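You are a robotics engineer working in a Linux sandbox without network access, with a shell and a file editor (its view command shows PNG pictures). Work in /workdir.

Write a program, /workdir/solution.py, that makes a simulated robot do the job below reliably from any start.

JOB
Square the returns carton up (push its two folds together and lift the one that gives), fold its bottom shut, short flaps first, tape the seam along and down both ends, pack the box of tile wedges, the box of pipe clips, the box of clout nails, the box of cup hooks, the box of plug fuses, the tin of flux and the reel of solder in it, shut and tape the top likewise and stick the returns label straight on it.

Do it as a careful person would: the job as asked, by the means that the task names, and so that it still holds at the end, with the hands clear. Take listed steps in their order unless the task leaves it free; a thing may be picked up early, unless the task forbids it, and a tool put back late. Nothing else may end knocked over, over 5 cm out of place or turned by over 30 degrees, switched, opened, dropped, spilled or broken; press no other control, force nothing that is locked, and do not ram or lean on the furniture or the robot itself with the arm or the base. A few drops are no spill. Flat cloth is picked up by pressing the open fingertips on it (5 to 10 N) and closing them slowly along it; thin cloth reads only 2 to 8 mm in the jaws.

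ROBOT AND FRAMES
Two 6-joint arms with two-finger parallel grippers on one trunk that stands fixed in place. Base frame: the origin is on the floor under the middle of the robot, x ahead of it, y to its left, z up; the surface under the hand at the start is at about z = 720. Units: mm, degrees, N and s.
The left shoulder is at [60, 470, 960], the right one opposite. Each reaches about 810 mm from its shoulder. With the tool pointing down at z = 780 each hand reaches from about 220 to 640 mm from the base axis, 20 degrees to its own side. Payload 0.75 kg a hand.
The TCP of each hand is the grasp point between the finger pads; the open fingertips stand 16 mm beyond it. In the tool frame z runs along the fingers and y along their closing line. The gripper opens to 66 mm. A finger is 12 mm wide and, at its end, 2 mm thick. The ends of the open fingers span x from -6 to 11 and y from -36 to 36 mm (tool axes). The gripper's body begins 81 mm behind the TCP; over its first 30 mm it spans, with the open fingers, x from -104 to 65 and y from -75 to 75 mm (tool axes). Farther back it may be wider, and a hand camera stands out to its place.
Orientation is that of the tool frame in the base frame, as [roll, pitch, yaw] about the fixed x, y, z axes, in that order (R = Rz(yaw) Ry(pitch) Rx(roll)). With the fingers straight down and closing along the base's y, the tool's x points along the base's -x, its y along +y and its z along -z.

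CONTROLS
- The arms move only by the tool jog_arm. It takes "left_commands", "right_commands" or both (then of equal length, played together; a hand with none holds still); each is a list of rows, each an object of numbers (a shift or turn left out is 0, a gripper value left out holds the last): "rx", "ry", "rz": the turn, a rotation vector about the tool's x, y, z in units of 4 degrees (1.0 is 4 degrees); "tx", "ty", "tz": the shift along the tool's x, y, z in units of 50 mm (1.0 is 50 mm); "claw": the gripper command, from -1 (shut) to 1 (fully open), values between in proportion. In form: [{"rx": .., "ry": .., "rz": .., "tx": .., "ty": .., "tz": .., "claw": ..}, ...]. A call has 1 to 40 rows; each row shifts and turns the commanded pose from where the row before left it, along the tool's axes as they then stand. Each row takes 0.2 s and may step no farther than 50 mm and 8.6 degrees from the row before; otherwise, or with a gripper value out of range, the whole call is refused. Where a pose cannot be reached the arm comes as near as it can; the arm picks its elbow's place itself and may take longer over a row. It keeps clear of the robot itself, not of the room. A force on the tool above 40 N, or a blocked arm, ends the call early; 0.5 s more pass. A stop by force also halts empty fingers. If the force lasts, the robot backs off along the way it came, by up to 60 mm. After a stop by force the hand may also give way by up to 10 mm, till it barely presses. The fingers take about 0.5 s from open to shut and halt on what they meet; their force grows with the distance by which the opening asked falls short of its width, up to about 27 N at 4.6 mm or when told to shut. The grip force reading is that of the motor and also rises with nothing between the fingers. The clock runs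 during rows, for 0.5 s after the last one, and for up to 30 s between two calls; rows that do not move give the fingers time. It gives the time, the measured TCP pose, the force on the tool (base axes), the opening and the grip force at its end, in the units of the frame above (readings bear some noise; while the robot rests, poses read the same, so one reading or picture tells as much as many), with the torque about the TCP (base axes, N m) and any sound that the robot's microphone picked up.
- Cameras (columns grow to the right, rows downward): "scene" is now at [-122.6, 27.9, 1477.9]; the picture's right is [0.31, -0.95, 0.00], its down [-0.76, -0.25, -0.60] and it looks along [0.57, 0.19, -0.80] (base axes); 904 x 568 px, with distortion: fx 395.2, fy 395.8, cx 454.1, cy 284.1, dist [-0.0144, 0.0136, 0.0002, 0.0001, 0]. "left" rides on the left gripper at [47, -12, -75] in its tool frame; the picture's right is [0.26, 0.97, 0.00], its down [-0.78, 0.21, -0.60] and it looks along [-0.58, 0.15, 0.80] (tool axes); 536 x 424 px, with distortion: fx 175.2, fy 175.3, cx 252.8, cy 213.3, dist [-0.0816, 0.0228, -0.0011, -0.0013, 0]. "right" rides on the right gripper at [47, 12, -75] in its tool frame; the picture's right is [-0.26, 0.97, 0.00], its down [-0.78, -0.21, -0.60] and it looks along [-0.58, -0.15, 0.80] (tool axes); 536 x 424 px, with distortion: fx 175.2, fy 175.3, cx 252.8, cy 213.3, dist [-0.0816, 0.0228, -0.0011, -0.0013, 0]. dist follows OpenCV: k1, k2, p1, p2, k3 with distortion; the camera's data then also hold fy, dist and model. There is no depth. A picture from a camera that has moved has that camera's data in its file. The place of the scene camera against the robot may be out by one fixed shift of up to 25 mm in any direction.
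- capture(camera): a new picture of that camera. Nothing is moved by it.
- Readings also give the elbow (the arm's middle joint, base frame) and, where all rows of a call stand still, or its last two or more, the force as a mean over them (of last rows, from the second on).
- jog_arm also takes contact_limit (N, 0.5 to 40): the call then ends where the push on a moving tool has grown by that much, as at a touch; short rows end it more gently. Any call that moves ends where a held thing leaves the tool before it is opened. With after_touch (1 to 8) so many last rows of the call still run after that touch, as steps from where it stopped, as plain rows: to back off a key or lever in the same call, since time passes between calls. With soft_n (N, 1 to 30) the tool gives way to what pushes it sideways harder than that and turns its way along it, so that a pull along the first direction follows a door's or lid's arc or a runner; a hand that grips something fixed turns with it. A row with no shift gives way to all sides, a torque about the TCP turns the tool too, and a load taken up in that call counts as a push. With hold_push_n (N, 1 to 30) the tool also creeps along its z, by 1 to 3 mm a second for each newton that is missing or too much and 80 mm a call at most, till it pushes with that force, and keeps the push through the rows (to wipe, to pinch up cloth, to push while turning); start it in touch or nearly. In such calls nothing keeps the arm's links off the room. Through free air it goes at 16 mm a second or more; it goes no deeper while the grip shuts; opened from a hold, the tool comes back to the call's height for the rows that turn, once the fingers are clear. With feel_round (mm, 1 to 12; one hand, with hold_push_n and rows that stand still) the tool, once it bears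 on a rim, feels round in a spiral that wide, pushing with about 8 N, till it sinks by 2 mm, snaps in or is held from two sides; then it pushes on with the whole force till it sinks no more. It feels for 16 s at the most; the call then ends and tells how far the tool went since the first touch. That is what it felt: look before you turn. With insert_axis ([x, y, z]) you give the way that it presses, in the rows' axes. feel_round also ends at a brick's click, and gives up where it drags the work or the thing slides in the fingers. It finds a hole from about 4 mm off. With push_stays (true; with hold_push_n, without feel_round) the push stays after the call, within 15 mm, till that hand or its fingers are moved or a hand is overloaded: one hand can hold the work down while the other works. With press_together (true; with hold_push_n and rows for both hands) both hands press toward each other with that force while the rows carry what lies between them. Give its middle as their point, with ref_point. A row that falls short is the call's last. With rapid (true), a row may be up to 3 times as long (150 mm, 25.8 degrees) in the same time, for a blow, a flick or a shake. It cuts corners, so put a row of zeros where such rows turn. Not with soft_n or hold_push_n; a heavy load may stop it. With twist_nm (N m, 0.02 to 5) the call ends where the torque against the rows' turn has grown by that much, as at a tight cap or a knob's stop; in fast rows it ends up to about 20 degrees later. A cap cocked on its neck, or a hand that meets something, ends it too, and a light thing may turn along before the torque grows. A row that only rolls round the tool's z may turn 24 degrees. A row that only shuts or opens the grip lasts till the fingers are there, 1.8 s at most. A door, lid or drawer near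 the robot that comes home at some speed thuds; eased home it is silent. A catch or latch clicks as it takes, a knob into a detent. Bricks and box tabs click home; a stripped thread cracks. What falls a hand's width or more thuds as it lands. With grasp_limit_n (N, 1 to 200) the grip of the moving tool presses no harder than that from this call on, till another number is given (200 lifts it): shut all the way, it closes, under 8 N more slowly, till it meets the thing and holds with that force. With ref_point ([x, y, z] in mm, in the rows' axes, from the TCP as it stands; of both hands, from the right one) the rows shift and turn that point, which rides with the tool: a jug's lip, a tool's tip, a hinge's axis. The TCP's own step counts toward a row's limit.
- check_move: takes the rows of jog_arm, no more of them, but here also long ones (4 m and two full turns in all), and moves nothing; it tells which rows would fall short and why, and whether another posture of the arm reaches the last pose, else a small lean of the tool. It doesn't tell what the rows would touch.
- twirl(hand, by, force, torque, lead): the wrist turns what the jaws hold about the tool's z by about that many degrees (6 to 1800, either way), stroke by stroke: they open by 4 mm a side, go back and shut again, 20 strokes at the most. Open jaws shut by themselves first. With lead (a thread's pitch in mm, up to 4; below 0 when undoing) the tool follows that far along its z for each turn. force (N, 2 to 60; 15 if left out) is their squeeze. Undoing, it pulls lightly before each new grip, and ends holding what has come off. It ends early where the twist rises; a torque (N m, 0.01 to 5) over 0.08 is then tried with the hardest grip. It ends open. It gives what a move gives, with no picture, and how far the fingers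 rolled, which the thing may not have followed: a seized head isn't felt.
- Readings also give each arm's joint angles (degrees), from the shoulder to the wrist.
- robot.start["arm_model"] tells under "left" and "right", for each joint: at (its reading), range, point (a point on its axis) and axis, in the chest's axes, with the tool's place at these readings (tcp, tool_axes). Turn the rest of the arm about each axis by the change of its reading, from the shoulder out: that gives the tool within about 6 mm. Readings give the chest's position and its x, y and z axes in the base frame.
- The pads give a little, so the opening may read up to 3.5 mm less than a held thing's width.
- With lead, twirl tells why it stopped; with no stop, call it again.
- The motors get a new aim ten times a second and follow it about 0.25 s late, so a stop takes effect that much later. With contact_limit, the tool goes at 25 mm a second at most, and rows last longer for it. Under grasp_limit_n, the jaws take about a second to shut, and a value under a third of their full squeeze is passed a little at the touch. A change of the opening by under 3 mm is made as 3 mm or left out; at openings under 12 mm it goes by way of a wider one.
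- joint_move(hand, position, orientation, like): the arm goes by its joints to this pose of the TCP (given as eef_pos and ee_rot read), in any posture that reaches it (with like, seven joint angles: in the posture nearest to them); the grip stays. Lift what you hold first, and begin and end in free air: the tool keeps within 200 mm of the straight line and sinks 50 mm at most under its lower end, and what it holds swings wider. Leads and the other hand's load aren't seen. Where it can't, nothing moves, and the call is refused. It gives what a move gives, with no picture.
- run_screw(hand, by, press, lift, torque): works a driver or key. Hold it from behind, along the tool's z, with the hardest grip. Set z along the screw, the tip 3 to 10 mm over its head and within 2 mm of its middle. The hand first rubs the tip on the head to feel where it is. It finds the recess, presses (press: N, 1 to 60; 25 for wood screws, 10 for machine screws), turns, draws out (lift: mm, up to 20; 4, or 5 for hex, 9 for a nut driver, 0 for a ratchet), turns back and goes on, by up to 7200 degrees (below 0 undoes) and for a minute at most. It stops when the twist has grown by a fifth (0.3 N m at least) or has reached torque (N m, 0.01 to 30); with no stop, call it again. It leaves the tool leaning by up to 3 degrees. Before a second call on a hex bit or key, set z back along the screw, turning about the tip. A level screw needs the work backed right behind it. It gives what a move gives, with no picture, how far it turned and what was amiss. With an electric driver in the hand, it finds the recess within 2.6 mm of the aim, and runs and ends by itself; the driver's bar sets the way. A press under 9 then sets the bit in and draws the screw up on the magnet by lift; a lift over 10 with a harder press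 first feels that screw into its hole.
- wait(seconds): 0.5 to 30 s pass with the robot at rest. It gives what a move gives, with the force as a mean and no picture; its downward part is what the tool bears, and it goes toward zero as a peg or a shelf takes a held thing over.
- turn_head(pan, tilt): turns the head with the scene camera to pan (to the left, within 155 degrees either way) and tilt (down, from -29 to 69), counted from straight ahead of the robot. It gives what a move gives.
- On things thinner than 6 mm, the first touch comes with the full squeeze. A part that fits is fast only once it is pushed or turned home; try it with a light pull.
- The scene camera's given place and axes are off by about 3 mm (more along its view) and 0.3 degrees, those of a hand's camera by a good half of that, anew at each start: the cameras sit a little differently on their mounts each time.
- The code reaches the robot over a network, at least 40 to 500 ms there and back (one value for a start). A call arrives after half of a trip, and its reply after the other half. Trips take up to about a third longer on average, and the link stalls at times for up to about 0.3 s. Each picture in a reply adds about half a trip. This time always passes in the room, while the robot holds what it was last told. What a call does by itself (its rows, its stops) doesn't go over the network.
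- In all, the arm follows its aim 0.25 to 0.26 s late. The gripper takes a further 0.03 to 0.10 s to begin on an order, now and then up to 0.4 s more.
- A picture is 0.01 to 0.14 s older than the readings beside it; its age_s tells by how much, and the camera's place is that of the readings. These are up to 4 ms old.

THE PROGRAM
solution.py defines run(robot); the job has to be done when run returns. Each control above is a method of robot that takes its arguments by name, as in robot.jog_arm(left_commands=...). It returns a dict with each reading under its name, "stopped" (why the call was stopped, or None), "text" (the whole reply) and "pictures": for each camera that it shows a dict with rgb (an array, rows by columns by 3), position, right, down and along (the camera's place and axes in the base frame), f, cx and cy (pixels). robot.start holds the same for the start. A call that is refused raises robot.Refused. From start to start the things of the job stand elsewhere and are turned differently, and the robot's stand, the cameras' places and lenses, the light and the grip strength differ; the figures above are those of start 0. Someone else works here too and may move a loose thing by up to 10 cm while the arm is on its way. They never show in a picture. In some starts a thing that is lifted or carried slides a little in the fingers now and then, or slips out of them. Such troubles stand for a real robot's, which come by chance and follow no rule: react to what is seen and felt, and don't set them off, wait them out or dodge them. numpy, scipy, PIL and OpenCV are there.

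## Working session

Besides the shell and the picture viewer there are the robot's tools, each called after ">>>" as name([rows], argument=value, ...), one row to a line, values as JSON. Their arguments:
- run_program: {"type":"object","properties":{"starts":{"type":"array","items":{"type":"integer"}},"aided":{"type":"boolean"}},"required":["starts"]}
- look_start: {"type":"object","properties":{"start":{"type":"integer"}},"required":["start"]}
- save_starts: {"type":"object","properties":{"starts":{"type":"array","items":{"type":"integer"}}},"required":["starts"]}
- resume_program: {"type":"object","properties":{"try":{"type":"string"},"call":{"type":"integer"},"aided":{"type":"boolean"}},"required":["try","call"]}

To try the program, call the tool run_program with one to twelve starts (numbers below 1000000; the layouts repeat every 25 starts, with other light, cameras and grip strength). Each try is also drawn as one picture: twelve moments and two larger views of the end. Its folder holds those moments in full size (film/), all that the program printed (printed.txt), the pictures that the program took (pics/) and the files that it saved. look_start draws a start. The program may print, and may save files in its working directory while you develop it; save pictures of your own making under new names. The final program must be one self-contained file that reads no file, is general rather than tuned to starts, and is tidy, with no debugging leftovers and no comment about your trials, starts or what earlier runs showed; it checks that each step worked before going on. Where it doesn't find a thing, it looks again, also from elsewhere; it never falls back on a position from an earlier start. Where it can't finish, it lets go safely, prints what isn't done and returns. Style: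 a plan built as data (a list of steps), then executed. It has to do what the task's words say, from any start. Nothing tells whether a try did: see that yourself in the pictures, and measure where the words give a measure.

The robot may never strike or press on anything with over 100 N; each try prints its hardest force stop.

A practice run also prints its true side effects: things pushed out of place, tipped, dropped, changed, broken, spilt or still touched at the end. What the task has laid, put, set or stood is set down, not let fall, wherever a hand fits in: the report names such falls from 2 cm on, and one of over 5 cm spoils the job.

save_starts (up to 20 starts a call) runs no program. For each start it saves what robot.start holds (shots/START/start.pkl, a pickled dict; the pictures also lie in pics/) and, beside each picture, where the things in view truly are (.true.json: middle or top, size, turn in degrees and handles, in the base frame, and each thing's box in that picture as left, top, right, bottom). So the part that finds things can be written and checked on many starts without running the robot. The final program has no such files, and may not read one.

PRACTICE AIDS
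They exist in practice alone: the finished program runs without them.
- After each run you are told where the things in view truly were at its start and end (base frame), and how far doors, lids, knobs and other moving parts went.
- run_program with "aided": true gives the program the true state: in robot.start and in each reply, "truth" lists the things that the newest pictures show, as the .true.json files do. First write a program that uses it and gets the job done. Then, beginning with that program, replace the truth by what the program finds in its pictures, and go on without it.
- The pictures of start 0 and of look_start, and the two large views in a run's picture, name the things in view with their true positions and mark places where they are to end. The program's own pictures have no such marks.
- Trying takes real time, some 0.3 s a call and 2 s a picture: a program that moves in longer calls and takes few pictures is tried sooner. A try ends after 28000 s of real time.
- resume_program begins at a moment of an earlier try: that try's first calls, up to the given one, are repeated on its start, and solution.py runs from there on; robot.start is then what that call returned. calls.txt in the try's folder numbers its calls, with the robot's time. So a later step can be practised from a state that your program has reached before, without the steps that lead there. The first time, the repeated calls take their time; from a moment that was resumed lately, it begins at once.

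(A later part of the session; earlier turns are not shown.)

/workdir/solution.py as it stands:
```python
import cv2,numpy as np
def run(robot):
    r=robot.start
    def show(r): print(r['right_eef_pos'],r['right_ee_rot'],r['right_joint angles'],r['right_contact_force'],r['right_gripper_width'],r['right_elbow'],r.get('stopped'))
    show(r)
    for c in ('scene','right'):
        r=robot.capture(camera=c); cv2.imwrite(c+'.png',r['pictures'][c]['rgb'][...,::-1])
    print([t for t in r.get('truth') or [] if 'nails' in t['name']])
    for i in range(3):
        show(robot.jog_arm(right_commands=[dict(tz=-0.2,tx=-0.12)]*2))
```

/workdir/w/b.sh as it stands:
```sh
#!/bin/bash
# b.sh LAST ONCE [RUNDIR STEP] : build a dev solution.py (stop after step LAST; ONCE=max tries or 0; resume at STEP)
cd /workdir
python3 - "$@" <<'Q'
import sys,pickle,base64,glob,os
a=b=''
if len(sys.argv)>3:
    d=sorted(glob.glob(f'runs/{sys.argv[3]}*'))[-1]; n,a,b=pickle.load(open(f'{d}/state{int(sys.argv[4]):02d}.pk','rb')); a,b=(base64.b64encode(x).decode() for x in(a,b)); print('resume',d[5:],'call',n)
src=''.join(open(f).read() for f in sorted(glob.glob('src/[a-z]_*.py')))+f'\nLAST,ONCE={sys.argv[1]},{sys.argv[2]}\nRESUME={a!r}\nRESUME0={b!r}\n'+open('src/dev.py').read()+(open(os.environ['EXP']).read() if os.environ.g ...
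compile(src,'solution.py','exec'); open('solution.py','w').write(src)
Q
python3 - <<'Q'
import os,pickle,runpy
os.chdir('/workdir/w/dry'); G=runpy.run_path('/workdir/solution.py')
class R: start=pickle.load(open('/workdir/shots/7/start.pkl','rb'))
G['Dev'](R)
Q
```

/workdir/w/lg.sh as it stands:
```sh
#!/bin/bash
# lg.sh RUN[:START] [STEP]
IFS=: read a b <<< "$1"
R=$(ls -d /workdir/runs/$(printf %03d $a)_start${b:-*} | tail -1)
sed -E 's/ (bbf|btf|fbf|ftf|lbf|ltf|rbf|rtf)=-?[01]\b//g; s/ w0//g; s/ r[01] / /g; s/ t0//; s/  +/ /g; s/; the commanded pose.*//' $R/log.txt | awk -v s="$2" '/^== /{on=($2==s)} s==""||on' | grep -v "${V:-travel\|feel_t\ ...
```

```bash
cd /workdir; cat src/b_motion.py
```

```text
# ---------------------------------------------------------------- moving the arms

STIFFNESS = vec(75, 265, 227, 80, 150, 12)
# How far each joint rests from its aim: by its load, by friction and by friction under load; and the doubt in that.
LAG = np.array([[0, 0.08, 0.04, 0.3, 0.15, 0], [0.12, 0.2, 0.1, 0.25, 0.2, 0.2], [0, 0.07, 0.09, 0, 0, 0]]).T
LAG_DOUBT = np.array([[0.01, 0.08, 0.06, 0.6, 0.5, 0.01], [0.08] * 6, [0.01, 0.03, 0.03, 0.01, 0.01, 0.01]]).T
OPEN, SHUT = 66.0, 0.0
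NO_PUSH = np.zeros(3)
Way = namedtuple('Way', 'pose opening push', defaults=(None, NO_PUSH))
Knot = namedtuple('Knot', 'q opening push', defaults=(None, NO_PUSH))
Load = namedtuple('Load', 'balls weight centre point up')
NO_LOAD = Load(np.zeros((0, 4)), 0.0, np.zeros(3), TIP * Z, None)


def gravity_torques(side, q):
    k = links(side, q)
    fore = unit(k.wrist - k.elbow)
    masses = [(0.8, (SHOULDER[side] + k.elbow) / 2, 2), (0.45, k.elbow + 120 * fore, 3),
              (0.35, k.wrist - 40 * fore, 4), (0.8, k.wrist + 85 * k.tool.R[:, 2], 6)]
    origins = [SHOULDER[side], SHOULDER[side], k.elbow, k.wrist, k.wrist, k.wrist]
    out = np.zeros(6)
    for mass, at, joints in masses:
        for i in range(joints):
            arm, axis = at - origins[i], k.axes[i]
            out[i] += 9.81e-3 * mass * (arm[0] * axis[1] - arm[1] * axis[0])
    return out


def lag_terms(side, q, drag):
    weight = gravity_torques(side, q)
    return np.column_stack([weight, -drag, -drag * np.abs(weight)])


def across(orders):
    """Joint aims of the arms (row, arm, joint), changed so that a wrist passes its straight posture in one pure step.

    Returns all but the first, each with the number of the row that it stems from."""
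    orders[..., 4] = np.copysign(np.maximum(np.abs(orders[..., 4]), 2), orders[..., 4])
    out, stems = [], []
    for i, (a, b) in enumerate(zip(orders, orders[1:])):
        passing = a[:, 4] * b[:, 4] < 0
        for end in (a, b) if passing.any() else ():
            out.append((a + b) / 2)
            out[-1][passing, 4] = np.copysign(2, end[passing, 4])
        out.append(b)
        stems += [i] * (len(out) - len(stems))
    return list(zip(out, stems))


class Arm:
    """One arm: turns true tool poses into commands and readings into true poses."""

    def __init__(self, side):
        self.side = side
        self.zero, self.base, self.mount = np.zeros(6), np.zeros(3), np.zeros(6)
        self.sent = self.order = self.aim = self.q = None
        self.lag, self.rests, self.exact = LAG.copy(), [], False
        self.load, self.borne, self.held, self.trail = NO_LOAD, 0.0, None, []
        self.drag, self.push, self.opening = np.zeros(6), np.zeros(3), OPEN

    def read(self, reply):
        side = self.side
        self.q = np.delete(reply[side + '_joint angles'], 2)
        self.raw = Pose(vec(*reply[side + '_eef_pos']), from_euler(reply[side + '_ee_rot']))
        self.force = vec(*reply[side + '_contact_force'])
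        self.width, self.squeeze = reply[side + '_gripper_width'], reply[side + '_grasp_force']

    def restart(self):
        """Takes the measured pose for the commanded one, as the robot does after a stop."""
        self.sent, self.order, self.aim, self.exact = self.raw, self.q, self.q, False
        self.drag, self.push = np.zeros(6), np.zeros(3)

    def fall_short(self, before, after, text):
        """Works out what stays commanded when a row between two joint aims ends as a reply's text tells."""
        short = re.search(r'short by ([\d.]+)', text)
        length = norm(links(self.side, before).tool.p - links(self.side, after).tool.p) + 1e-6
        self.order = after + min(float(short.group(1)) / length if short else 0, 1) * (before - after)
        if short and abs(self.q[4]) < 5:
            self.order += (self.q[3] - self.order[3]) * vec(0, 0, 0, 1, 0, -1)
        self.sent, self.exact = links(self.side, self.order).tool, False

    def true_pose(self, q):
        return links(self.side, q + self.zero).tool.shifted(self.base)

    @property
    def pose(self):
        return self.true_pose(self.q)

    @property
    def goal(self):
        return self.true_pose(self.aim)

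    def options(self, pose):
        return postures(self.side, pose.shifted(-self.base)) - self.zero

    def solve(self, pose, near):
        q = min(self.options(pose), key=lambda a: np.abs(a - near).sum())
        if margin(q) < 1:
            raise OutOfReach(f'the {self.side} hand cannot reach {pose.p.round()}')
        return q

    def learn(self):
        """Refits the joints' lag to where the arm has come to rest in free air."""
        if self.borne or abs(self.q[4]) < 12 or self.q[2] < 35 or np.abs(self.q - self.order).max() > 4:
            return
        self.rests.append((lag_terms(self.side, self.q, self.drag), self.q - self.order))
        terms, errors = map(np.array, zip(*self.rests))
        for i in range(6):
            prior = (0.3 / LAG_DOUBT[i]) ** 2
            self.lag[i] = np.linalg.solve(terms[:, i].T @ terms[:, i] + np.diag(prior),
                                          terms[:, i].T @ errors[:, i] + prior * LAG[i])

    def head_for(self, knot):
        """The joint aims that make the soft joints stand at a knot while the tool bears its load and pushes."""
        self.drag = np.clip(self.drag + (knot.q - self.aim) / 0.4, -1, 1)
        self.aim, self.push = knot.q, knot.push
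        self.borne += np.clip(self.load.weight - self.borne, -1.5, 1.5)
        R, lift = links(self.side, self.aim).tool.R, self.borne * Z
        torque = np.cross(R @ self.load.point, self.push) + np.cross(R @ self.load.centre, lift)
        give = np.degrees(jacobian(self.side, self.aim).T @ np.append(self.push + lift, torque) / 1000 / STIFFNESS)
        order = self.aim + give - (self.lag * lag_terms(self.side, self.aim, self.drag)).sum(1)
        order[2] = max(order[2], UPPER_BEND + 6)
        return np.clip(order, LIMITS[:, 0] + 0.5, LIMITS[:, 1] - 0.5)

    def row(self, order, opening):
        """The row for jog_arm that leads on to the given joint aims."""
        delta = self.sent.inverse() @ links(self.side, order).tool
        turn = to_rotvec(delta.R)
        part = min(1, 49.5 / (norm(delta.p) + 1e-9), 8.55 / (norm(turn) + 1e-9))
        shift, turn = part * delta.p, part * turn
        self.sent, self.order = self.sent @ Pose(shift, from_rotvec(turn)), order
        row = dict(zip(('tx', 'ty', 'tz', 'rx', 'ry', 'rz'), [*(shift / 50).tolist(), *(turn / 4).tolist()]))
        if opening is not None:
            row['claw'], self.opening = claw(opening), opening
        return row


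def slack(knots):
    """Knots that leave the jaws as they are and do not push."""
    return [Knot(knot.q) for knot in knots]


def moved(side, knots, shift):
    """Knots with the tool shifted a little."""
    def move(q):
        slopes = jacobian(side, q) * np.repeat((1, 200), 3)[:, None]
        return q + np.degrees(np.linalg.solve(slopes.T @ slopes + 100 * np.eye(6), shift @ slopes[:3]))

    return [knot._replace(q=move(knot.q)) for knot in knots]


def claw(opening):
    return float(2 * opening / OPEN - 1)


class Rig:
    """The robot with both arms."""

    def __init__(self, robot):
        self.robot = robot
        self.arms = {side: Arm(side) for side in SIDES}
        self.left, self.right = self.arms['left'], self.arms['right']
        self.head_shift, self.head_mount, self.whites, self.heard = np.zeros(3), np.zeros(6), {}, ''
        for arm in self.arms.values():
            arm.read(robot.start)
            arm.restart()

    def call(self, control, **arguments):
        reply = getattr(self.robot, control)(**arguments)
        if 'left_eef_pos' in reply:
            for arm in self.arms.values():
                arm.read(reply)
        self.heard += reply.get('heard') or ''
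        if reply.get('stopped'):
            for arm in self.arms.values():
                arm.restart()
            raise Trouble(reply['stopped'])
        return reply

    def move(self, step=30, turn=6, **ways):
        """Takes one or both hands straight to a pose or Way each."""
        ways = {side: way if isinstance(way, Way) else Way(way) for side, way in ways.items()}
        count = max(max(norm(way.pose.p - self.arms[side].goal.p) / 25, way.pose.angle_to(self.arms[side].goal) / 8, 1)
                    for side, way in ways.items())
        knots = {}
        for side, way in ways.items():
            arm = self.arms[side]
            knots[side] = [Knot(arm.aim)]
            for f in np.linspace(0, 1, math.ceil(count) + 1)[1:]:
                q = arm.solve(arm.goal.toward(way.pose, f), knots[side][-1].q)
                knots[side].append(Knot(q, way.opening, arm.push + f * (way.push - arm.push)))
        self.follow(step, turn, **{side: run[1:] for side, run in knots.items()})

    def follow(self, step=30, turn=6, **knots):
        """Takes one or both arms through Knots, side by side, at most step mm and turn degrees in a row."""
        rows = {side: [] for side in knots}
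        last = {side: Knot(self.arms[side].aim, None, self.arms[side].push) for side in knots}
        for pair in zip(*knots.values()):
            target = dict(zip(knots, pair))
            count = max(self.rows_needed(side, last[side], knot, step, turn) for side, knot in target.items())
            for side, (q, opening, push) in target.items():
                rows[side] += [Knot(last[side].q + f * (q - last[side].q), opening,
                                    last[side].push + f * (push - last[side].push)) for f in np.arange(1, count + 1) / count]
            last = target
        self.play(rows)

    @staticmethod
    def rows_needed(side, a, b, step, turn):
        poses = [links(side, q).tool for q in np.linspace(a.q, b.q, 5)]
        pace = max(max(norm(u.p - v.p) / step, u.angle_to(v) / turn) for u, v in zip(poses, poses[1:]))
        return math.ceil(max(4 * pace, np.abs(b.q - a.q).max() / 8, norm(b.push - a.push) / 5, 1) - 0.05)

    def play(self, knots, tries=3):
        """Sends one row for each knot. An arm that sticks at its straight wrist is bent through it from where it is."""
        arms = [self.arms[side] for side in knots]
        for arm in arms:
            arm.trail += [knot.q for knot in knots[arm.side]]
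        orders = [[arm.order] + [arm.head_for(knot) for knot in knots[arm.side]] for arm in arms]
        rows = across(np.array(orders).swapaxes(0, 1))
        while rows:
            passed = [[arm.order for arm in arms]] + [order for order, _ in rows[:40]]
            reply = self.call('jog_arm', **{arm.side + '_commands': [arm.row(order[i], knots[arm.side][stem].opening)
                                                                    for order, stem in rows[:40]] for i, arm in enumerate(arms)})
            short = {key.split()[0]: text for key, text in reply.items() if 'out of reach' in key}
            if not short:
                rows = rows[40:]
                continue
            number, tries = min(int(re.search(r'\d+', text).group()) for text in short.values()), tries - 1
            for arm, before, after in zip(arms, passed[number - 1], passed[number]):
                arm.fall_short(before, after, short.get(arm.side, ''))
            if not tries or any(abs(self.arms[side].q[4]) > 5 for side in short):
                for arm in arms:
                    arm.aim, arm.push = arm.q, NO_PUSH
                raise Trouble('an arm fell short at ' + ' and '.join(short.values()))
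            through = np.array([arm.order for arm in arms])
            through[:, 4] = passed[number][:, 4]
            rows = [(through, rows[number - 1][1])] + rows[number - 1:]

    def pin(self, side):
        """Tells the robot an arm's present aim outright, so that it is known exactly again."""
        arm = self.arms[side]
        pose = links(side, arm.order).tool
        self.call('joint_move', hand=side, position=pose.p.tolist(), orientation=to_euler(pose.R),
                  like=np.insert(arm.order, 2, 0).tolist())
        arm.sent, arm.exact = pose, True

    def grip(self, **openings):
        """Sets the jaws' openings while the hands stay as they are."""
        self.call('jog_arm', **{side + '_commands': [{'claw': claw(opening)}] for side, opening in openings.items()})
        for side, opening in openings.items():
            self.arms[side].opening = opening
```

```bash
cd /workdir; w/b.sh 20 0
```

```text
(no output)
```

>>> run_program(starts=[137,140,146,149,141,147,142,143], aided=true)

```text
start 137: the program ran to its end; ended at 674 s after 221 calls; force stops 1, the hardest at 52 N; side effects: none; picture: runs/101_start137/film.png
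truly, at the start (base frame, mm): returns carton middle [422.0, 46.0, 722.0], turned -93.0 degrees; box of tile wedges middle [459.0, 268.0, 738.0], turned -73.0 degrees; returns carton inside top [377.0, 49.0, 808.0], turned -93.0 degrees; box of pipe clips middle [554.0, 226.0, 737.0], turned -12.0 degrees; box of clout nails middle [416.0, 372.0, 736.0], turned -121.0 degrees; box of cup hooks middle [324.0, 243.0, 734.0], turned 69.0 degrees; box of plug fuses middle [665.0, 193.0, 731.0], turned 44.0 degrees; tin of flux middle [569.0, 326.0, 737.0], turned -125.0 degrees; reel of solder middle [660.0, 293.0, 734.0], turned 88.0 degrees; returns label middle [693.0, -279.0, 795.0], turned -55.0 degrees; returns carton back bottom flap middle [318.0, -118.0, 732.0], turned to 0.0 degrees (shut 90.0, open 0.0); returns carton front bottom flap middle [328.0, 52.0, 722.0], turned to 0.0 degrees (shut 90.0, open 0.0); returns carton back wall middle [412.0, -124.0, 732.0], turned to 178.0 degrees (shut 90.0, open 0.0); returns carton left bottom flap middle [334.0, 86.0, 729.0], turned to 0.0 degrees (shut 90.0, open 0.0); returns carton left wall middle [424.0, 81.0, 729.0], turned to 2.0 degrees (shut 90.0, open 0.0); returns carton back top flap middle [505.0, -129.0, 732.0], turned to 0.0 degrees (shut 90.0, open 0.0)
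truly, at the end (base frame, mm): returns carton middle [603.0, 390.0, 924.0], turned -144.0 degrees; box of tile wedges middle [459.0, 268.0, 738.0], turned -73.0 degrees; box of pipe clips middle [315.0, 376.0, 737.0], turned -20.0 degrees; box of clout nails middle [416.0, 372.0, 736.0], turned -121.0 degrees; box of cup hooks middle [350.0, 270.0, 734.0], turned 146.0 degrees; box of plug fuses middle [666.0, 194.0, 731.0], turned 43.0 degrees; tin of flux middle [569.0, 326.0, 737.0], turned -125.0 degrees; reel of solder middle [660.0, 293.0, 734.0], turned 88.0 degrees; returns label middle [694.0, -277.0, 795.0], turned -56.0 degrees; returns carton right top flap middle [445.0, 372.0, 847.0], turned to -1.0 degrees (shut 90.0, open 0.0); returns carton front top flap middle [547.0, 464.0, 912.0], turned to -0.9 degrees (shut 90.0, open 0.0); returns carton right wall middle [499.0, 301.0, 858.0], turned to 87.7 degrees (shut 90.0, open 0.0); red tape gun middle [461.0, -344.0, 749.0], turned -9.0 degrees; returns carton back top flap middle [534.0, 426.0, 743.0], turned to 1.1 degrees (shut 90.0, open 0.0); returns carton front bottom flap middle [648.0, 322.0, 900.0], turned to 52.1 degrees (shut 90.0, open 0.0); returns carton left top flap middle [641.0, 513.0, 808.0], turned to -1.0 degrees (shut 90.0, open 0.0)
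truly, parts that move: returns carton back bottom flap turns from 90 (shut) to 0 (open) degrees: 0 at the start, -11 to 90.3 on the way, 3.3 at the end; returns carton front bottom flap turns from 90 (shut) to 0 (open) degrees: 0 at the start, -1.5 to 90.3 on the way, 52.1 at the end; returns carton back wall turns from 90 (shut) to 0 (open) degrees: 178 at the start, 45 to 178 on the way, 88.9 at the end; returns carton left bottom flap turns from 90 (shut) to 0 (open) degrees: 0 at the start, 0 to 145.8 on the way, 86.7 at the end; returns carton left wall turns from 90 (shut) to 0 (open) degrees: 2 at the start, 2 to 135 on the way, 91.1 at the end; returns carton back top flap turns from 90 (shut) to 0 (open) degrees: 0 at the start, -0.1 to 1.9 on the way, 1.1 at the end; returns carton left top flap turns from 90 (shut) to 0 (open) degrees: 0 at the start, -1 to 1.3 on the way, -1 at the end; returns carton front top flap turns from 90 (shut) to 0 (open) degrees: 0 at the start, -0.9 to 0.4 on the way, -0.9 at the end
tape the bottom: stopped in row 32 (right hand): the force on the tool passed its limit at 52 N (the readings are from after the stop); the commanded pose is now the measured one
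tape the bottom: the right hand cannot reach [ 594.   26. 1051.]
tape the bottom: the carton does not look as it should
tape the bottom: the carton does not look as it should
tape the bottom: the carton does not look as it should
FAILED at 6

start 140: the program ran to its end; ended at 1905 s after 554 calls; force stops 0; side effects: none; picture: runs/101_start140/film.png
truly, at the start (base frame, mm): box of tile wedges middle [451.0, 180.0, 738.0], turned -92.0 degrees; returns carton inside top [375.0, -99.0, 808.0], turned -83.0 degrees; box of pipe clips middle [295.0, 149.0, 737.0], turned 84.0 degrees; box of clout nails middle [360.0, 250.0, 736.0], turned -52.0 degrees; box of cup hooks middle [540.0, 240.0, 734.0], turned -95.0 degrees; box of plug fuses middle [493.0, 84.0, 731.0], turned -50.0 degrees; tin of flux middle [600.0, 119.0, 737.0], turned 157.0 degrees; reel of solder middle [648.0, -125.0, 734.0], turned 95.0 degrees; returns label middle [666.0, -359.0, 795.0], turned -75.0 degrees; returns carton left bottom flap middle [326.0, -69.0, 729.0], turned to 0.0 degrees (shut 90.0, open 0.0); returns carton front bottom flap middle [326.0, -104.0, 722.0], turned to 0.0 degrees (shut 90.0, open 0.0); returns carton left wall middle [415.0, -59.0, 729.0], turned to 2.0 degrees (shut 90.0, open 0.0); returns carton back bottom flap middle [346.0, -273.0, 732.0], turned to 0.0 degrees (shut 90.0, open 0.0); returns carton back wall middle [439.0, -262.0, 732.0], turned to 178.0 degrees (shut 90.0, open 0.0); returns carton left top flap middle [504.0, -48.0, 729.0], turned to 0.0 degrees (shut 90.0, open 0.0); returns carton front top flap middle [512.0, -83.0, 722.0], turned to 0.0 degrees (shut 90.0, open 0.0)
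truly, at the end (base frame, mm): returns carton middle [456.0, 23.0, 772.0], turned -27.0 degrees; tin of flux middle [408.0, -103.0, 773.0], turned 142.0 degrees; reel of solder middle [437.0, -24.0, 767.0], turned 56.0 degrees; returns label middle [404.0, -94.0, 825.0], turned -116.0 degrees; red tape gun middle [483.0, -550.0, 749.0], turned 3.0 degrees; returns carton back wall middle [382.0, -134.0, 772.0], turned to 91.7 degrees (shut 90.0, open 0.0); returns carton back top flap middle [401.0, -95.0, 823.0], turned to 90.0 degrees (shut 90.0, open 0.0)
truly, parts that move: returns carton left bottom flap turns from 90 (shut) to 0 (open) degrees: 0 at the start, 0 to 146.3 on the way, 89.9 at the end; returns carton front bottom flap turns from 90 (shut) to 0 (open) degrees: 0 at the start, -1.5 to 90.3 on the way, 90 at the end; returns carton left wall turns from 90 (shut) to 0 (open) degrees: 2 at the start, 2 to 135 on the way, 88.3 at the end; returns carton back bottom flap turns from 90 (shut) to 0 (open) degrees: 0 at the start, -4.1 to 90.3 on the way, 89.8 at the end; returns carton back wall turns from 90 (shut) to 0 (open) degrees: 178 at the start, 45 to 178 on the way, 91.7 at the end; returns carton left top flap turns from 90 (shut) to 0 (open) degrees: 0 at the start, 0 to 142.4 on the way, 90 at the end; returns carton front top flap turns from 90 (shut) to 0 (open) degrees: 0 at the start, -0.5 to 90.3 on the way, 90.2 at the end; returns carton back top flap turns from 90 (shut) to 0 (open) degrees: 0 at the start, 0 to 90.3 on the way, 90 at the end
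tape the bottom: the tape does not cover the seam
tape the top: the tape does not cover the seam
tape the top: the tape does not cover the seam
done

start 146: the program ran to its end; ended at 783 s after 260 calls; force stops 0; side effects: none; picture: runs/101_start146/film.png
truly, at the start (base frame, mm): box of tile wedges middle [490.0, 319.0, 738.0], turned 22.0 degrees; returns carton inside top [263.0, -15.0, 808.0], turned -81.0 degrees; box of pipe clips middle [307.0, 271.0, 737.0], turned -166.0 degrees; box of clout nails middle [350.0, 359.0, 736.0], turned -95.0 degrees; box of cup hooks middle [274.0, 368.0, 734.0], turned -71.0 degrees; box of plug fuses middle [610.0, 153.0, 731.0], turned 16.0 degrees; tin of flux middle [597.0, 298.0, 737.0], turned -162.0 degrees; reel of solder middle [485.0, 209.0, 734.0], turned 25.0 degrees; returns label middle [711.0, -259.0, 795.0], turned -77.0 degrees; returns carton front top flap middle [400.0, 7.0, 722.0], turned to 0.0 degrees (shut 90.0, open 0.0); returns carton left wall middle [301.0, 27.0, 729.0], turned to 2.0 degrees (shut 90.0, open 0.0); returns carton left top flap middle [390.0, 41.0, 729.0], turned to 0.0 degrees (shut 90.0, open 0.0); returns carton back wall middle [334.0, -176.0, 732.0], turned to 178.0 degrees (shut 90.0, open 0.0); returns carton back top flap middle [427.0, -160.0, 732.0], turned to 0.0 degrees (shut 90.0, open 0.0); returns carton front bottom flap middle [214.0, -23.0, 722.0], turned to 0.0 degrees (shut 90.0, open 0.0); returns carton left bottom flap middle [212.0, 12.0, 729.0], turned to 0.0 degrees (shut 90.0, open 0.0)
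truly, at the end (base frame, mm): returns carton middle [532.0, -5.0, 856.0], turned 165.0 degrees; box of tile wedges middle [490.0, 319.0, 738.0], turned 22.0 degrees; returns carton inside top [509.0, -89.0, 901.0], turned 165.0 degrees; box of pipe clips middle [307.0, 271.0, 737.0], turned -166.0 degrees; box of clout nails middle [350.0, 359.0, 736.0], turned -95.0 degrees; box of cup hooks middle [274.0, 368.0, 734.0], turned -71.0 degrees; box of plug fuses middle [610.0, 153.0, 731.0], turned 16.0 degrees; tin of flux middle [597.0, 298.0, 737.0], turned -162.0 degrees; reel of solder middle [413.0, 268.0, 734.0], turned 31.0 degrees; returns label middle [711.0, -259.0, 795.0], turned -77.0 degrees; red tape gun middle [480.0, -354.0, 749.0], turned -16.0 degrees; returns carton back bottom flap middle [489.0, -139.0, 935.0], turned to 49.3 degrees (shut 90.0, open 0.0); returns carton back wall middle [481.0, -171.0, 856.0], turned to 92.3 degrees (shut 90.0, open 0.0); returns carton right bottom flap middle [430.0, -69.0, 902.0], turned to 91.3 degrees (shut 90.0, open 0.0)
truly, parts that move: returns carton front top flap turns from 90 (shut) to 0 (open) degrees: 0 at the start, -1.1 to 0.3 on the way, 0.2 at the end; returns carton left wall turns from 90 (shut) to 0 (open) degrees: 2 at the start, 2 to 135 on the way, 87.7 at the end; returns carton left top flap turns from 90 (shut) to 0 (open) degrees: 0 at the start, 0 to 0 on the way, 0 at the end; returns carton back wall turns from 90 (shut) to 0 (open) degrees: 178 at the start, 45 to 178 on the way, 92.3 at the end; returns carton back top flap turns from 90 (shut) to 0 (open) degrees: 0 at the start, -0.2 to 2.2 on the way, 1 at the end; returns carton front bottom flap turns from 90 (shut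) to 0 (open) degrees: 0 at the start, -1.5 to 90.3 on the way, 52.8 at the end; returns carton left bottom flap turns from 90 (shut) to 0 (open) degrees: 0 at the start, 0 to 148.7 on the way, 90.3 at the end; returns carton back bottom flap turns from 90 (shut) to 0 (open) degrees: 0 at the start, -3.8 to 90.3 on the way, 49.3 at the end
tape the bottom: the tape does not cover the seam
tape the bottom: the tape does not cover the seam
tape the bottom: the right hand cannot reach [ 666. -131. 1051.]
tape the bottom: the left hand cannot reach [543.  33. 828.]
tape the bottom: the left hand cannot reach [543.  33. 828.]
FAILED at 6

start 149: the program ran to its end; ended at 404 s after 158 calls; force stops 1, the hardest at 40 N; side effects: none; picture: runs/101_start149/film.png
truly, at the start (base frame, mm): returns carton middle [370.0, -33.0, 722.0], turned -103.0 degrees; box of tile wedges middle [571.0, 1.0, 738.0], turned 155.0 degrees; returns carton inside top [327.0, -23.0, 808.0], turned -103.0 degrees; box of pipe clips middle [235.0, 214.0, 737.0], turned -99.0 degrees; box of clout nails middle [431.0, 156.0, 736.0], turned 48.0 degrees; box of cup hooks middle [240.0, 308.0, 734.0], turned -21.0 degrees; box of plug fuses middle [569.0, 111.0, 731.0], turned -104.0 degrees; tin of flux middle [587.0, 187.0, 737.0], turned 177.0 degrees; reel of solder middle [549.0, 264.0, 734.0], turned 111.0 degrees; returns label middle [548.0, -317.0, 795.0], turned -58.0 degrees; returns carton left wall middle [378.0, 1.0, 729.0], turned to 2.0 degrees (shut 90.0, open 0.0); returns carton front bottom flap middle [279.0, -13.0, 722.0], turned to 0.0 degrees (shut 90.0, open 0.0); returns carton left bottom flap middle [290.0, 21.0, 729.0], turned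 to 0.0 degrees (shut 90.0, open 0.0); returns carton back wall middle [334.0, -199.0, 732.0], turned to 178.0 degrees (shut 90.0, open 0.0); returns carton front top flap middle [462.0, -53.0, 722.0], turned to 0.0 degrees (shut 90.0, open 0.0); returns carton left top flap middle [466.0, -18.0, 729.0], turned to 0.0 degrees (shut 90.0, open 0.0)
truly, at the end (base frame, mm): returns carton middle [372.0, -94.0, 722.0], turned -105.0 degrees; box of tile wedges middle [436.0, 293.0, 738.0], turned 155.0 degrees; returns carton inside top [329.0, -83.0, 808.0], turned -105.0 degrees; box of pipe clips middle [332.0, 260.0, 737.0], turned -9.0 degrees; box of clout nails middle [366.0, 141.0, 736.0], turned 49.0 degrees; box of cup hooks middle [240.0, 308.0, 734.0], turned -21.0 degrees; box of plug fuses middle [569.0, 111.0, 731.0], turned -104.0 degrees; tin of flux middle [587.0, 187.0, 737.0], turned 177.0 degrees; reel of solder middle [549.0, 264.0, 734.0], turned 111.0 degrees; returns label middle [548.0, -317.0, 795.0], turned -58.0 degrees; red tape gun middle [350.0, -501.0, 749.0], turned 2.0 degrees; returns carton back wall middle [328.0, -258.0, 732.0], turned to 178.0 degrees (shut 90.0, open 0.0); returns carton back top flap middle [418.0, -283.0, 732.0], turned to 0.0 degrees (shut 90.0, open 0.0); returns carton right bottom flap middle [232.0, -269.0, 725.0], turned to -0.0 degrees (shut 90.0, open 0.0); returns carton back bottom flap middle [237.0, -234.0, 732.0], turned to 0.0 degrees (shut 90.0, open 0.0); label feeder middle [570.0, -303.0, 757.0], turned -58.0 degrees
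truly, parts that move: returns carton left wall turns from 90 (shut) to 0 (open) degrees: 2 at the start, 2 to 2 on the way, 2 at the end; returns carton front bottom flap turns from 90 (shut) to 0 (open) degrees: 0 at the start, 0 to 0 on the way, 0 at the end; returns carton left bottom flap turns from 90 (shut) to 0 (open) degrees: 0 at the start, 0 to 0 on the way, 0 at the end; returns carton back wall turns from 90 (shut) to 0 (open) degrees: 178 at the start, 178 to 178 on the way, 178 at the end; returns carton front top flap turns from 90 (shut) to 0 (open) degrees: 0 at the start, 0 to 0.1 on the way, 0.1 at the end; returns carton left top flap turns from 90 (shut) to 0 (open) degrees: 0 at the start, 0 to 0 on the way, 0 at the end; returns carton back top flap turns from 90 (shut) to 0 (open) degrees: 0 at the start, 0 to 0 on the way, 0 at the end; returns carton back bottom flap turns from 90 (shut) to 0 (open) degrees: 0 at the start, 0 to 0 on the way, 0 at the end
clear the working room: stopped in row 9 (right hand): the arm was blocked; the commanded pose is now the measured one
clear the working room: stopped in row 5 (right hand): the arm was blocked; the commanded pose is now the measured one
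clear the working room: stopped in row 5 (right hand): the force on the tool passed its limit at 40 N (the readings are from after the stop); the commanded pose is now the measured one
clear the working room: stopped in row 5 (right hand): the arm was blocked; the commanded pose is now the measured one
clear the working room: there is no room to open the carton
clear the working room: there is no room to open the carton
clear the working room: there is no room to open the carton
clear the working room: there is no room to open the carton
clear the working room: there is no room to open the carton
clear the working room: there is no room to open the carton
FAILED at 1

start 141: the program ran to its end; ended at 1749 s after 546 calls; force stops 0; side effects: none; picture: runs/101_start141/film.png
truly, at the start (base frame, mm): box of tile wedges middle [465.0, 189.0, 738.0], turned 95.0 degrees; returns carton inside top [440.0, -3.0, 808.0], turned -103.0 degrees; box of pipe clips middle [465.0, 290.0, 737.0], turned 89.0 degrees; box of clout nails middle [584.0, 360.0, 736.0], turned -86.0 degrees; box of cup hooks middle [390.0, 379.0, 734.0], turned -78.0 degrees; box of plug fuses middle [669.0, 128.0, 731.0], turned 16.0 degrees; tin of flux middle [565.0, 212.0, 737.0], turned 63.0 degrees; reel of solder middle [665.0, 318.0, 734.0], turned 141.0 degrees; returns label middle [688.0, -267.0, 795.0], turned -99.0 degrees; returns carton back bottom flap middle [355.0, -158.0, 732.0], turned to 0.0 degrees (shut 90.0, open 0.0); returns carton front bottom flap middle [392.0, 8.0, 722.0], turned to 0.0 degrees (shut 90.0, open 0.0); returns carton left bottom flap middle [403.0, 41.0, 729.0], turned to 0.0 degrees (shut 90.0, open 0.0); returns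 carton back wall middle [447.0, -179.0, 732.0], turned to 178.0 degrees (shut 90.0, open 0.0); returns carton left wall middle [491.0, 21.0, 729.0], turned to 2.0 degrees (shut 90.0, open 0.0); returns carton back top flap middle [538.0, -199.0, 732.0], turned to 0.0 degrees (shut 90.0, open 0.0); returns carton front top flap middle [575.0, -33.0, 722.0], turned to 0.0 degrees (shut 90.0, open 0.0)
truly, at the end (base frame, mm): returns carton middle [454.0, 21.0, 772.0], turned -27.0 degrees; reel of solder middle [439.0, -20.0, 767.0], turned 139.0 degrees; returns label middle [394.0, -95.0, 825.0], turned -118.0 degrees; returns carton back wall middle [380.0, -136.0, 772.0], turned to 92.2 degrees (shut 90.0, open 0.0); red tape gun middle [613.0, -437.0, 749.0], turned -9.0 degrees; returns carton back top flap middle [400.0, -98.0, 823.0], turned to 90.0 degrees (shut 90.0, open 0.0)
truly, parts that move: returns carton back bottom flap turns from 90 (shut) to 0 (open) degrees: 0 at the start, -5.8 to 90.4 on the way, 90 at the end; returns carton front bottom flap turns from 90 (shut) to 0 (open) degrees: 0 at the start, -1.5 to 90.3 on the way, 90 at the end; returns carton left bottom flap turns from 90 (shut) to 0 (open) degrees: 0 at the start, 0 to 142.9 on the way, 89.8 at the end; returns carton back wall turns from 90 (shut) to 0 (open) degrees: 178 at the start, 45 to 178 on the way, 92.2 at the end; returns carton left wall turns from 90 (shut) to 0 (open) degrees: 2 at the start, 2 to 135 on the way, 87.8 at the end; returns carton back top flap turns from 90 (shut) to 0 (open) degrees: 0 at the start, 0 to 90.3 on the way, 90 at the end; returns carton front top flap turns from 90 (shut) to 0 (open) degrees: 0 at the start, -0.3 to 90.3 on the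 way, 90.2 at the end; returns carton right bottom flap turns from 90 (shut) to 0 (open) degrees: -0 at the start, -0 to 152.9 on the way, 89.7 at the end
tape the bottom: the tape does not cover the seam
tape the bottom: the tape does not cover the seam
tape the bottom: the tape does not cover the seam
done

start 147: the program ran to its end; ended at 1811 s after 569 calls; force stops 0; side effects: none; picture: runs/101_start147/film.png
truly, at the start (base frame, mm): returns carton middle [390.0, 25.0, 722.0], turned -90.0 degrees; box of tile wedges middle [628.0, 104.0, 738.0], turned 7.0 degrees; returns carton inside top [345.0, 25.0, 808.0], turned -90.0 degrees; box of pipe clips middle [264.0, 228.0, 737.0], turned 49.0 degrees; box of clout nails middle [357.0, 407.0, 736.0], turned -176.0 degrees; box of cup hooks middle [274.0, 394.0, 734.0], turned 108.0 degrees; box of plug fuses middle [506.0, 284.0, 731.0], turned 103.0 degrees; tin of flux middle [501.0, 398.0, 737.0], turned 55.0 degrees; reel of solder middle [628.0, 247.0, 734.0], turned -166.0 degrees; returns label middle [615.0, -295.0, 795.0], turned -90.0 degrees; returns carton back bottom flap middle [296.0, -145.0, 732.0], turned to 0.0 degrees (shut 90.0, open 0.0); returns carton front bottom flap middle [296.0, 25.0, 722.0], turned to 0.0 degrees (shut 90.0, open 0.0); returns carton left bottom flap middle [300.0, 60.0, 729.0], turned to 0.0 degrees (shut 90.0, open 0.0); returns carton back wall middle [390.0, -145.0, 732.0], turned to 178.0 degrees (shut 90.0, open 0.0); returns carton left wall middle [390.0, 60.0, 729.0], turned to 2.0 degrees (shut 90.0, open 0.0); returns carton back top flap middle [484.0, -145.0, 732.0], turned to 0.0 degrees (shut 90.0, open 0.0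)
truly, at the end (base frame, mm): returns carton middle [468.0, 12.0, 772.0], turned -28.0 degrees; reel of solder middle [455.0, -31.0, 767.0], turned -177.0 degrees; returns label middle [404.0, -101.0, 825.0], turned -118.0 degrees; red tape gun middle [430.0, -423.0, 749.0], turned 3.0 degrees; returns carton back wall middle [385.0, -141.0, 772.0], turned to 90.0 degrees (shut 90.0, open 0.0); returns carton back top flap middle [406.0, -103.0, 823.0], turned to 90.0 degrees (shut 90.0, open 0.0)
truly, parts that move: returns carton back bottom flap turns from 90 (shut) to 0 (open) degrees: 0 at the start, -6.7 to 90.3 on the way, 90 at the end; returns carton front bottom flap turns from 90 (shut) to 0 (open) degrees: 0 at the start, -1.5 to 90.3 on the way, 90 at the end; returns carton left bottom flap turns from 90 (shut) to 0 (open) degrees: 0 at the start, 0 to 141.2 on the way, 89.7 at the end; returns carton back wall turns from 90 (shut) to 0 (open) degrees: 178 at the start, 45 to 178 on the way, 90 at the end; returns carton left wall turns from 90 (shut) to 0 (open) degrees: 2 at the start, 2 to 135 on the way, 90 at the end; returns carton back top flap turns from 90 (shut) to 0 (open) degrees: 0 at the start, -6.3 to 90.3 on the way, 90 at the end; returns carton left top flap turns from 90 (shut) to 0 (open) degrees: 0 at the start, 0 to 147.4 on the way, 90 at the end; returns carton front top flap turns from 90 (shut) to 0 (open) degrees: 0 at the start, -1.5 to 90.4 on the way, 90.2 at the end
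tape the bottom: the tape does not cover the seam
tape the bottom: the tape does not cover the seam
tape the bottom: an arm fell short at row 1 (row 1: the arm would meet the other arm; short by 41.0 mm and 2.0 degrees)
fold the top shut: a flap does not go down
fold the top shut: a flap does not go down
fold the top shut: a flap does not go down
done

start 142: the program ran to its end; ended at 669 s after 203 calls; force stops 0; side effects: none; picture: runs/101_start142/film.png
truly, at the start (base frame, mm): returns carton middle [393.0, 6.0, 722.0], turned -85.0 degrees; box of tile wedges middle [541.0, 310.0, 738.0], turned 14.0 degrees; returns carton inside top [349.0, 2.0, 808.0], turned -85.0 degrees; box of pipe clips middle [304.0, 206.0, 737.0], turned 12.0 degrees; box of clout nails middle [447.0, 200.0, 736.0], turned -147.0 degrees; box of cup hooks middle [313.0, 322.0, 734.0], turned 59.0 degrees; box of plug fuses middle [615.0, 91.0, 731.0], turned -62.0 degrees; tin of flux middle [546.0, 208.0, 737.0], turned 135.0 degrees; reel of solder middle [663.0, 191.0, 734.0], turned -93.0 degrees; returns label middle [654.0, -297.0, 795.0], turned -85.0 degrees; returns carton front bottom flap middle [300.0, -2.0, 722.0], turned to 0.0 degrees (shut 90.0, open 0.0); returns carton left bottom flap middle [300.0, 33.0, 729.0], turned to 0.0 degrees (shut 90.0, open 0.0); returns carton back bottom flap middle [314.0, -172.0, 732.0], turned to 0.0 degrees (shut 90.0, open 0.0); returns carton left wall middle [390.0, 41.0, 729.0], turned to 2.0 degrees (shut 90.0, open 0.0); returns carton back wall middle [407.0, -164.0, 732.0], turned to 178.0 degrees (shut 90.0, open 0.0); returns carton left top flap middle [480.0, 48.0, 729.0], turned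 to 0.0 degrees (shut 90.0, open 0.0)
truly, at the end (base frame, mm): returns carton middle [402.0, -24.0, 895.0], turned 175.0 degrees; box of tile wedges middle [541.0, 310.0, 738.0], turned 14.0 degrees; returns carton inside top [397.0, -69.0, 809.0], turned 175.0 degrees; box of pipe clips middle [304.0, 206.0, 737.0], turned 12.0 degrees; box of clout nails middle [417.0, 257.0, 736.0], turned 150.0 degrees; box of cup hooks middle [313.0, 322.0, 734.0], turned 59.0 degrees; box of plug fuses middle [616.0, 92.0, 731.0], turned -63.0 degrees; tin of flux middle [546.0, 208.0, 737.0], turned 135.0 degrees; reel of solder middle [663.0, 191.0, 734.0], turned -93.0 degrees; returns label middle [654.0, -297.0, 795.0], turned -85.0 degrees; red tape gun middle [557.0, -477.0, 749.0], turned 12.0 degrees; returns carton front bottom flap middle [394.0, -101.0, 861.0], turned to 52.9 degrees (shut 90.0, open 0.0); returns carton front top flap middle [410.0, 69.0, 896.0], turned to -1.1 degrees (shut 90.0, open 0.0)
truly, parts that move: returns carton front bottom flap turns from 90 (shut) to 0 (open) degrees: 0 at the start, -1.5 to 90.3 on the way, 52.9 at the end; returns carton left bottom flap turns from 90 (shut) to 0 (open) degrees: 0 at the start, 0 to 147.3 on the way, 87.8 at the end; returns carton back bottom flap turns from 90 (shut) to 0 (open) degrees: 0 at the start, -5.6 to 90.3 on the way, 51.3 at the end; returns carton left wall turns from 90 (shut) to 0 (open) degrees: 2 at the start, 2 to 135 on the way, 89.5 at the end; returns carton back wall turns from 90 (shut) to 0 (open) degrees: 178 at the start, 45 to 178 on the way, 90.5 at the end; returns carton left top flap turns from 90 (shut) to 0 (open) degrees: 0 at the start, -1.5 to 1.2 on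 the way, -0.9 at the end; returns carton front top flap turns from 90 (shut) to 0 (open) degrees: 0 at the start, -1.1 to 0 on the way, -1.1 at the end; returns carton back top flap turns from 90 (shut) to 0 (open) degrees: 0 at the start, -1.6 to 1.9 on the way, 1 at the end
tape the bottom: the tape does not cover the seam
tape the bottom: the right hand cannot reach [152. 131. 998.]
tape the bottom: the right hand cannot reach [ 582.   20. 1051.]
tape the bottom: the right hand cannot reach [ 366.  286. 1022.]
tape the bottom: the left hand cannot reach [524.  13. 828.]
FAILED at 6

start 143: the program ran to its end; ended at 1346 s after 399 calls; force stops 0; side effects: none; picture: runs/101_start143/film.png
truly, at the start (base frame, mm): returns carton middle [477.0, 30.0, 722.0], turned -101.0 degrees; box of tile wedges middle [655.0, 295.0, 738.0], turned -175.0 degrees; returns carton inside top [433.0, 38.0, 808.0], turned -101.0 degrees; box of pipe clips middle [316.0, 328.0, 737.0], turned 131.0 degrees; box of clout nails middle [403.0, 447.0, 736.0], turned 36.0 degrees; box of cup hooks middle [502.0, 398.0, 734.0], turned -58.0 degrees; box of plug fuses middle [588.0, 413.0, 731.0], turned -121.0 degrees; tin of flux middle [677.0, 173.0, 737.0], turned 131.0 degrees; reel of solder middle [512.0, 298.0, 734.0], turned 117.0 degrees; returns label middle [665.0, -245.0, 795.0], turned -90.0 degrees; returns carton back bottom flap middle [354.0, -120.0, 732.0], turned to 0.0 degrees (shut 90.0, open 0.0); returns carton front bottom flap middle [385.0, 47.0, 722.0], turned to 0.0 degrees (shut 90.0, open 0.0); returns carton left bottom flap middle [395.0, 81.0, 729.0], turned to 0.0 degrees (shut 90.0, open 0.0); returns carton back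 wall middle [446.0, -137.0, 732.0], turned to 178.0 degrees (shut 90.0, open 0.0); returns carton left wall middle [484.0, 64.0, 729.0], turned to 2.0 degrees (shut 90.0, open 0.0); returns carton left top flap middle [572.0, 48.0, 729.0], turned to 0.0 degrees (shut 90.0, open 0.0)
truly, at the end (base frame, mm): returns carton middle [442.0, 19.0, 772.0], turned -28.0 degrees; reel of solder middle [428.0, -28.0, 767.0], turned 109.0 degrees; returns label middle [383.0, -99.0, 825.0], turned -118.0 degrees; red tape gun middle [479.0, -375.0, 749.0], turned 2.0 degrees; returns carton back wall middle [367.0, -137.0, 772.0], turned to 92.2 degrees (shut 90.0, open 0.0); returns carton back top flap middle [387.0, -99.0, 823.0], turned to 90.0 degrees (shut 90.0, open 0.0)
truly, parts that move: returns carton back bottom flap turns from 90 (shut) to 0 (open) degrees: 0 at the start, -5.9 to 90.3 on the way, 90 at the end; returns carton front bottom flap turns from 90 (shut) to 0 (open) degrees: 0 at the start, -1.5 to 90.3 on the way, 90 at the end; returns carton left bottom flap turns from 90 (shut) to 0 (open) degrees: 0 at the start, 0 to 146 on the way, 89.7 at the end; returns carton back wall turns from 90 (shut) to 0 (open) degrees: 178 at the start, 45 to 178 on the way, 92.2 at the end; returns carton left wall turns from 90 (shut) to 0 (open) degrees: 2 at the start, 2 to 135 on the way, 87.8 at the end; returns carton left top flap turns from 90 (shut) to 0 (open) degrees: 0 at the start, 0 to 142.9 on the way, 90 at the end; returns carton back top flap turns from 90 (shut) to 0 (open) degrees: 0 at the start, -0.4 to 90.3 on the way, 90 at the end; returns carton front top flap turns from 90 (shut) to 0 (open) degrees: 0 at the start, -0.2 to 90.3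 on the way, 90.2 at the end
done
```

```bash
cd /workdir; W=150 w/lg.sh 101:141 6 | head -75
```

```text
== 6 tape the bottom n=153 t=506 cpu=69
 [154s] C 447,3,856 y157 t90 bbf=53 bw=92 lbf=89
 carton 414,-76,158 -> 413,-76,158 q0.85
157 tape L 343,-48,925 e -4,0,1 F -2,1,22 w65
 hand sees tape gun q0.68 518,-442,-4 -> 516,-443,-3 err 6,0,2
 hand sees tape gun q0.55 516,-443,-3 -> 524,-442,-4 err 14,1,1
164 take_gun R 564,-446,740 e -2,0,0 F -3,0,2 w50
166 take_gun R 589,-445,808 e -2,1,-2 F 0,-1,-7 w22
 [167s] C 445,0,856 y157 t90 bbf=90 bw=92 fbf=90 rbf=93 rw=88
169 start_tape R 555,-122,1046 e -3,4,-4 F 10,1,-4 w22
170 start_tape R 551,-120,1046 e -1,4,-5 F 11,1,-4 w22
171 start_tape R 545,-118,1048 e -3,4,-4 F 11,1,-4 w22
172 start_tape R 541,-120,1049 e 0,0,-4 F 12,1,-3 w22 heard:rip
174 start_tape R 378,-52,1066 e -3,1,-6 F 0,-2,2 w22 heard:rip, rip heard:rip
175 bear R 377,-49,1065 e -5,4,-2 F 0,1,5 w22
176 tape L 344,-48,924 e -3,1,0 F -2,4,6 w66
177 tape L 345,-45,954 e -2,3,-10 r2 F 0,-1,-10 w66
178 tape L 322,38,975 e 0,1,0 F 1,-4,-1
180 tape L 461,-12,928 e -2,-1,4 F -4,4,20
182 end_tape R 142,46,981 e 5,-2,-1 F -5,3,-2 w22 heard:snap
183 bear R 141,46,979 e 0,0,-2 F -6,6,-2 w22
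184 end_tape R 144,45,965 e 3,-1,-1 F -4,4,-1 w22
185 bear R 144,45,966 e 1,0,0 F -7,6,-3 w22
187 end_tape R 191,26,1120 e -2,1,-4 F 1,1,-6 w22
188 tape L 463,-9,959 e 1,1,-1 F 8,-5,1
192 put_back R 572,-448,744 e 3,-3,4 F 0,0,-2 w22
193 put_back R 569,-448,741 e 0,-3,1 F 1,0,-3 w22
195 put_back R 561,-448,817 e 1,-3,0 F 3,0,-3 w50
 [197s] C 446,2,856 y157 t90 bbf=90 btf=2 bw=92 lbf=90
 carton 413,-76,158 -> 415,-78,158 q0.92
 cover 0.17
!! tape the bottom: the tape does not cover the seam
 [198s] C 446,2,856 y157 t90 bbf=90 btf=2 bw=92 lbf=90
 carton 415,-78,158 -> 414,-77,158 q0.85
201 tape L 339,-51,925 e -8,-1,0 F -6,3,25 w66
 hand sees tape gun q0.66 526,-438,-10 -> 526,-437,-9 err 7,1,1
 hand sees tape gun q0.61 526,-437,-9 -> 534,-439,-8 err 15,-1,2
208 take_gun R 576,-446,741 e -1,-1,1 F -2,0,2 w50
210 take_gun R 598,-445,808 e -2,-1,-2 F -1,0,-8 w22
 [211s] C 444,-5,856 y157 t90 bbf=90 bw=92 fbf=90 rbf=93 rw=88
213 start_tape R 558,-123,1045 e -2,3,-5 F 10,2,-4 w22
214 start_tape R 552,-122,1046 e -1,2,-5 F 11,0,-4 w22
215 start_tape R 548,-121,1047 e 0,2,-5 F 11,1,-4 w22 heard:rip
217 start_tape R 380,-54,1067 e -2,0,-6 F -2,-3,1 w22 heard:rip, rip, rip heard:rip, rip
218 bear R 377,-52,1065 e -5,2,-3 F 0,0,6 w22
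219 bear R 375,-51,1063 e -7,4,-2 r2 F -1,2,6 w22
220 tape L 341,-50,925 e -6,0,0 F -4,5,7 w66
221 tape L 346,-46,955 e -1,4,-9 r3 F -1,2,-10 w66
222 tape L 321,37,976 e -1,1,2 F 2,-5,0
224 tape L 460,-12,928 e -2,-1,5 F -5,2,21
226 end_tape R 141,43,981 e 4,-2,-1 F -4,3,-1 w22 heard:snap
227 bear R 142,42,978 e 2,-2,-4 F -6,6,-4 w22
228 end_tape R 145,41,965 e 4,-3,-1 F -5,2,-1 w22
229 bear R 145,41,965 e 0,-1,-1 F -7,5,-2 w22
231 end_tape R 194,22,1123 e 0,0,-1 F 0,1,-7 w22
232 tape L 463,-11,961 e 1,0,1 F -1,1,-1
236 put_back R 571,-450,744 e 2,-4,4 F 0,0,-3 w22
237 put_back R 569,-450,740 e 0,-4,0 F 0,1,-2 w22
239 put_back R 560,-448,817 e 0,-3,0 F 4,-1,-3 w50
 [241s] C 447,1,856 y157 t90 bbf=90 btf=2 bw=92 lbf=90
 carton 414,-77,158 -> 415,-79,158 q0.92
 cover 0.26
!! tape the bottom: the tape does not cover the seam
 [242s] C 447,1,856 y157 t90 bbf=90 btf=2 bw=92 lbf=90
 carton 415,-79,158 -> 415,-79,158 q0.84
245 tape L 342,-53,924 e -6,-1,0 F -5,3,23 w66
 hand sees tape gun q0.72 518,-442,-4 -> 522,-443,-6 err 6,0,2
 hand sees tape gun q0.62 522,-443,-6 -> 530,-444,-6 err 14,-1,2
252 take_gun R 573,-452,741 e 0,-3,1 F -1,0,3 w50
254 take_gun R 597,-450,808 e 0,-2,-2 F 0,0,-8 w22
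 [255s] C 445,-6,856 y158 t90 bbf=90 bw=92 fbf=90 rbf=93 rw=88
257 start_tape R 561,-125,1047 e 0,2,-3 F 11,1,-4 w22
258 start_tape R 555,-123,1048 e -1,2,-3 F 12,1,-4 w22 heard:rip
260 start_tape R 380,-57,1069 e -3,-1,-5 F 0,-4,0 w22 heard:rip, rip heard:rip, rip
261 bear R 379,-54,1067 e -4,2,-2 F 0,2,4 w22
```

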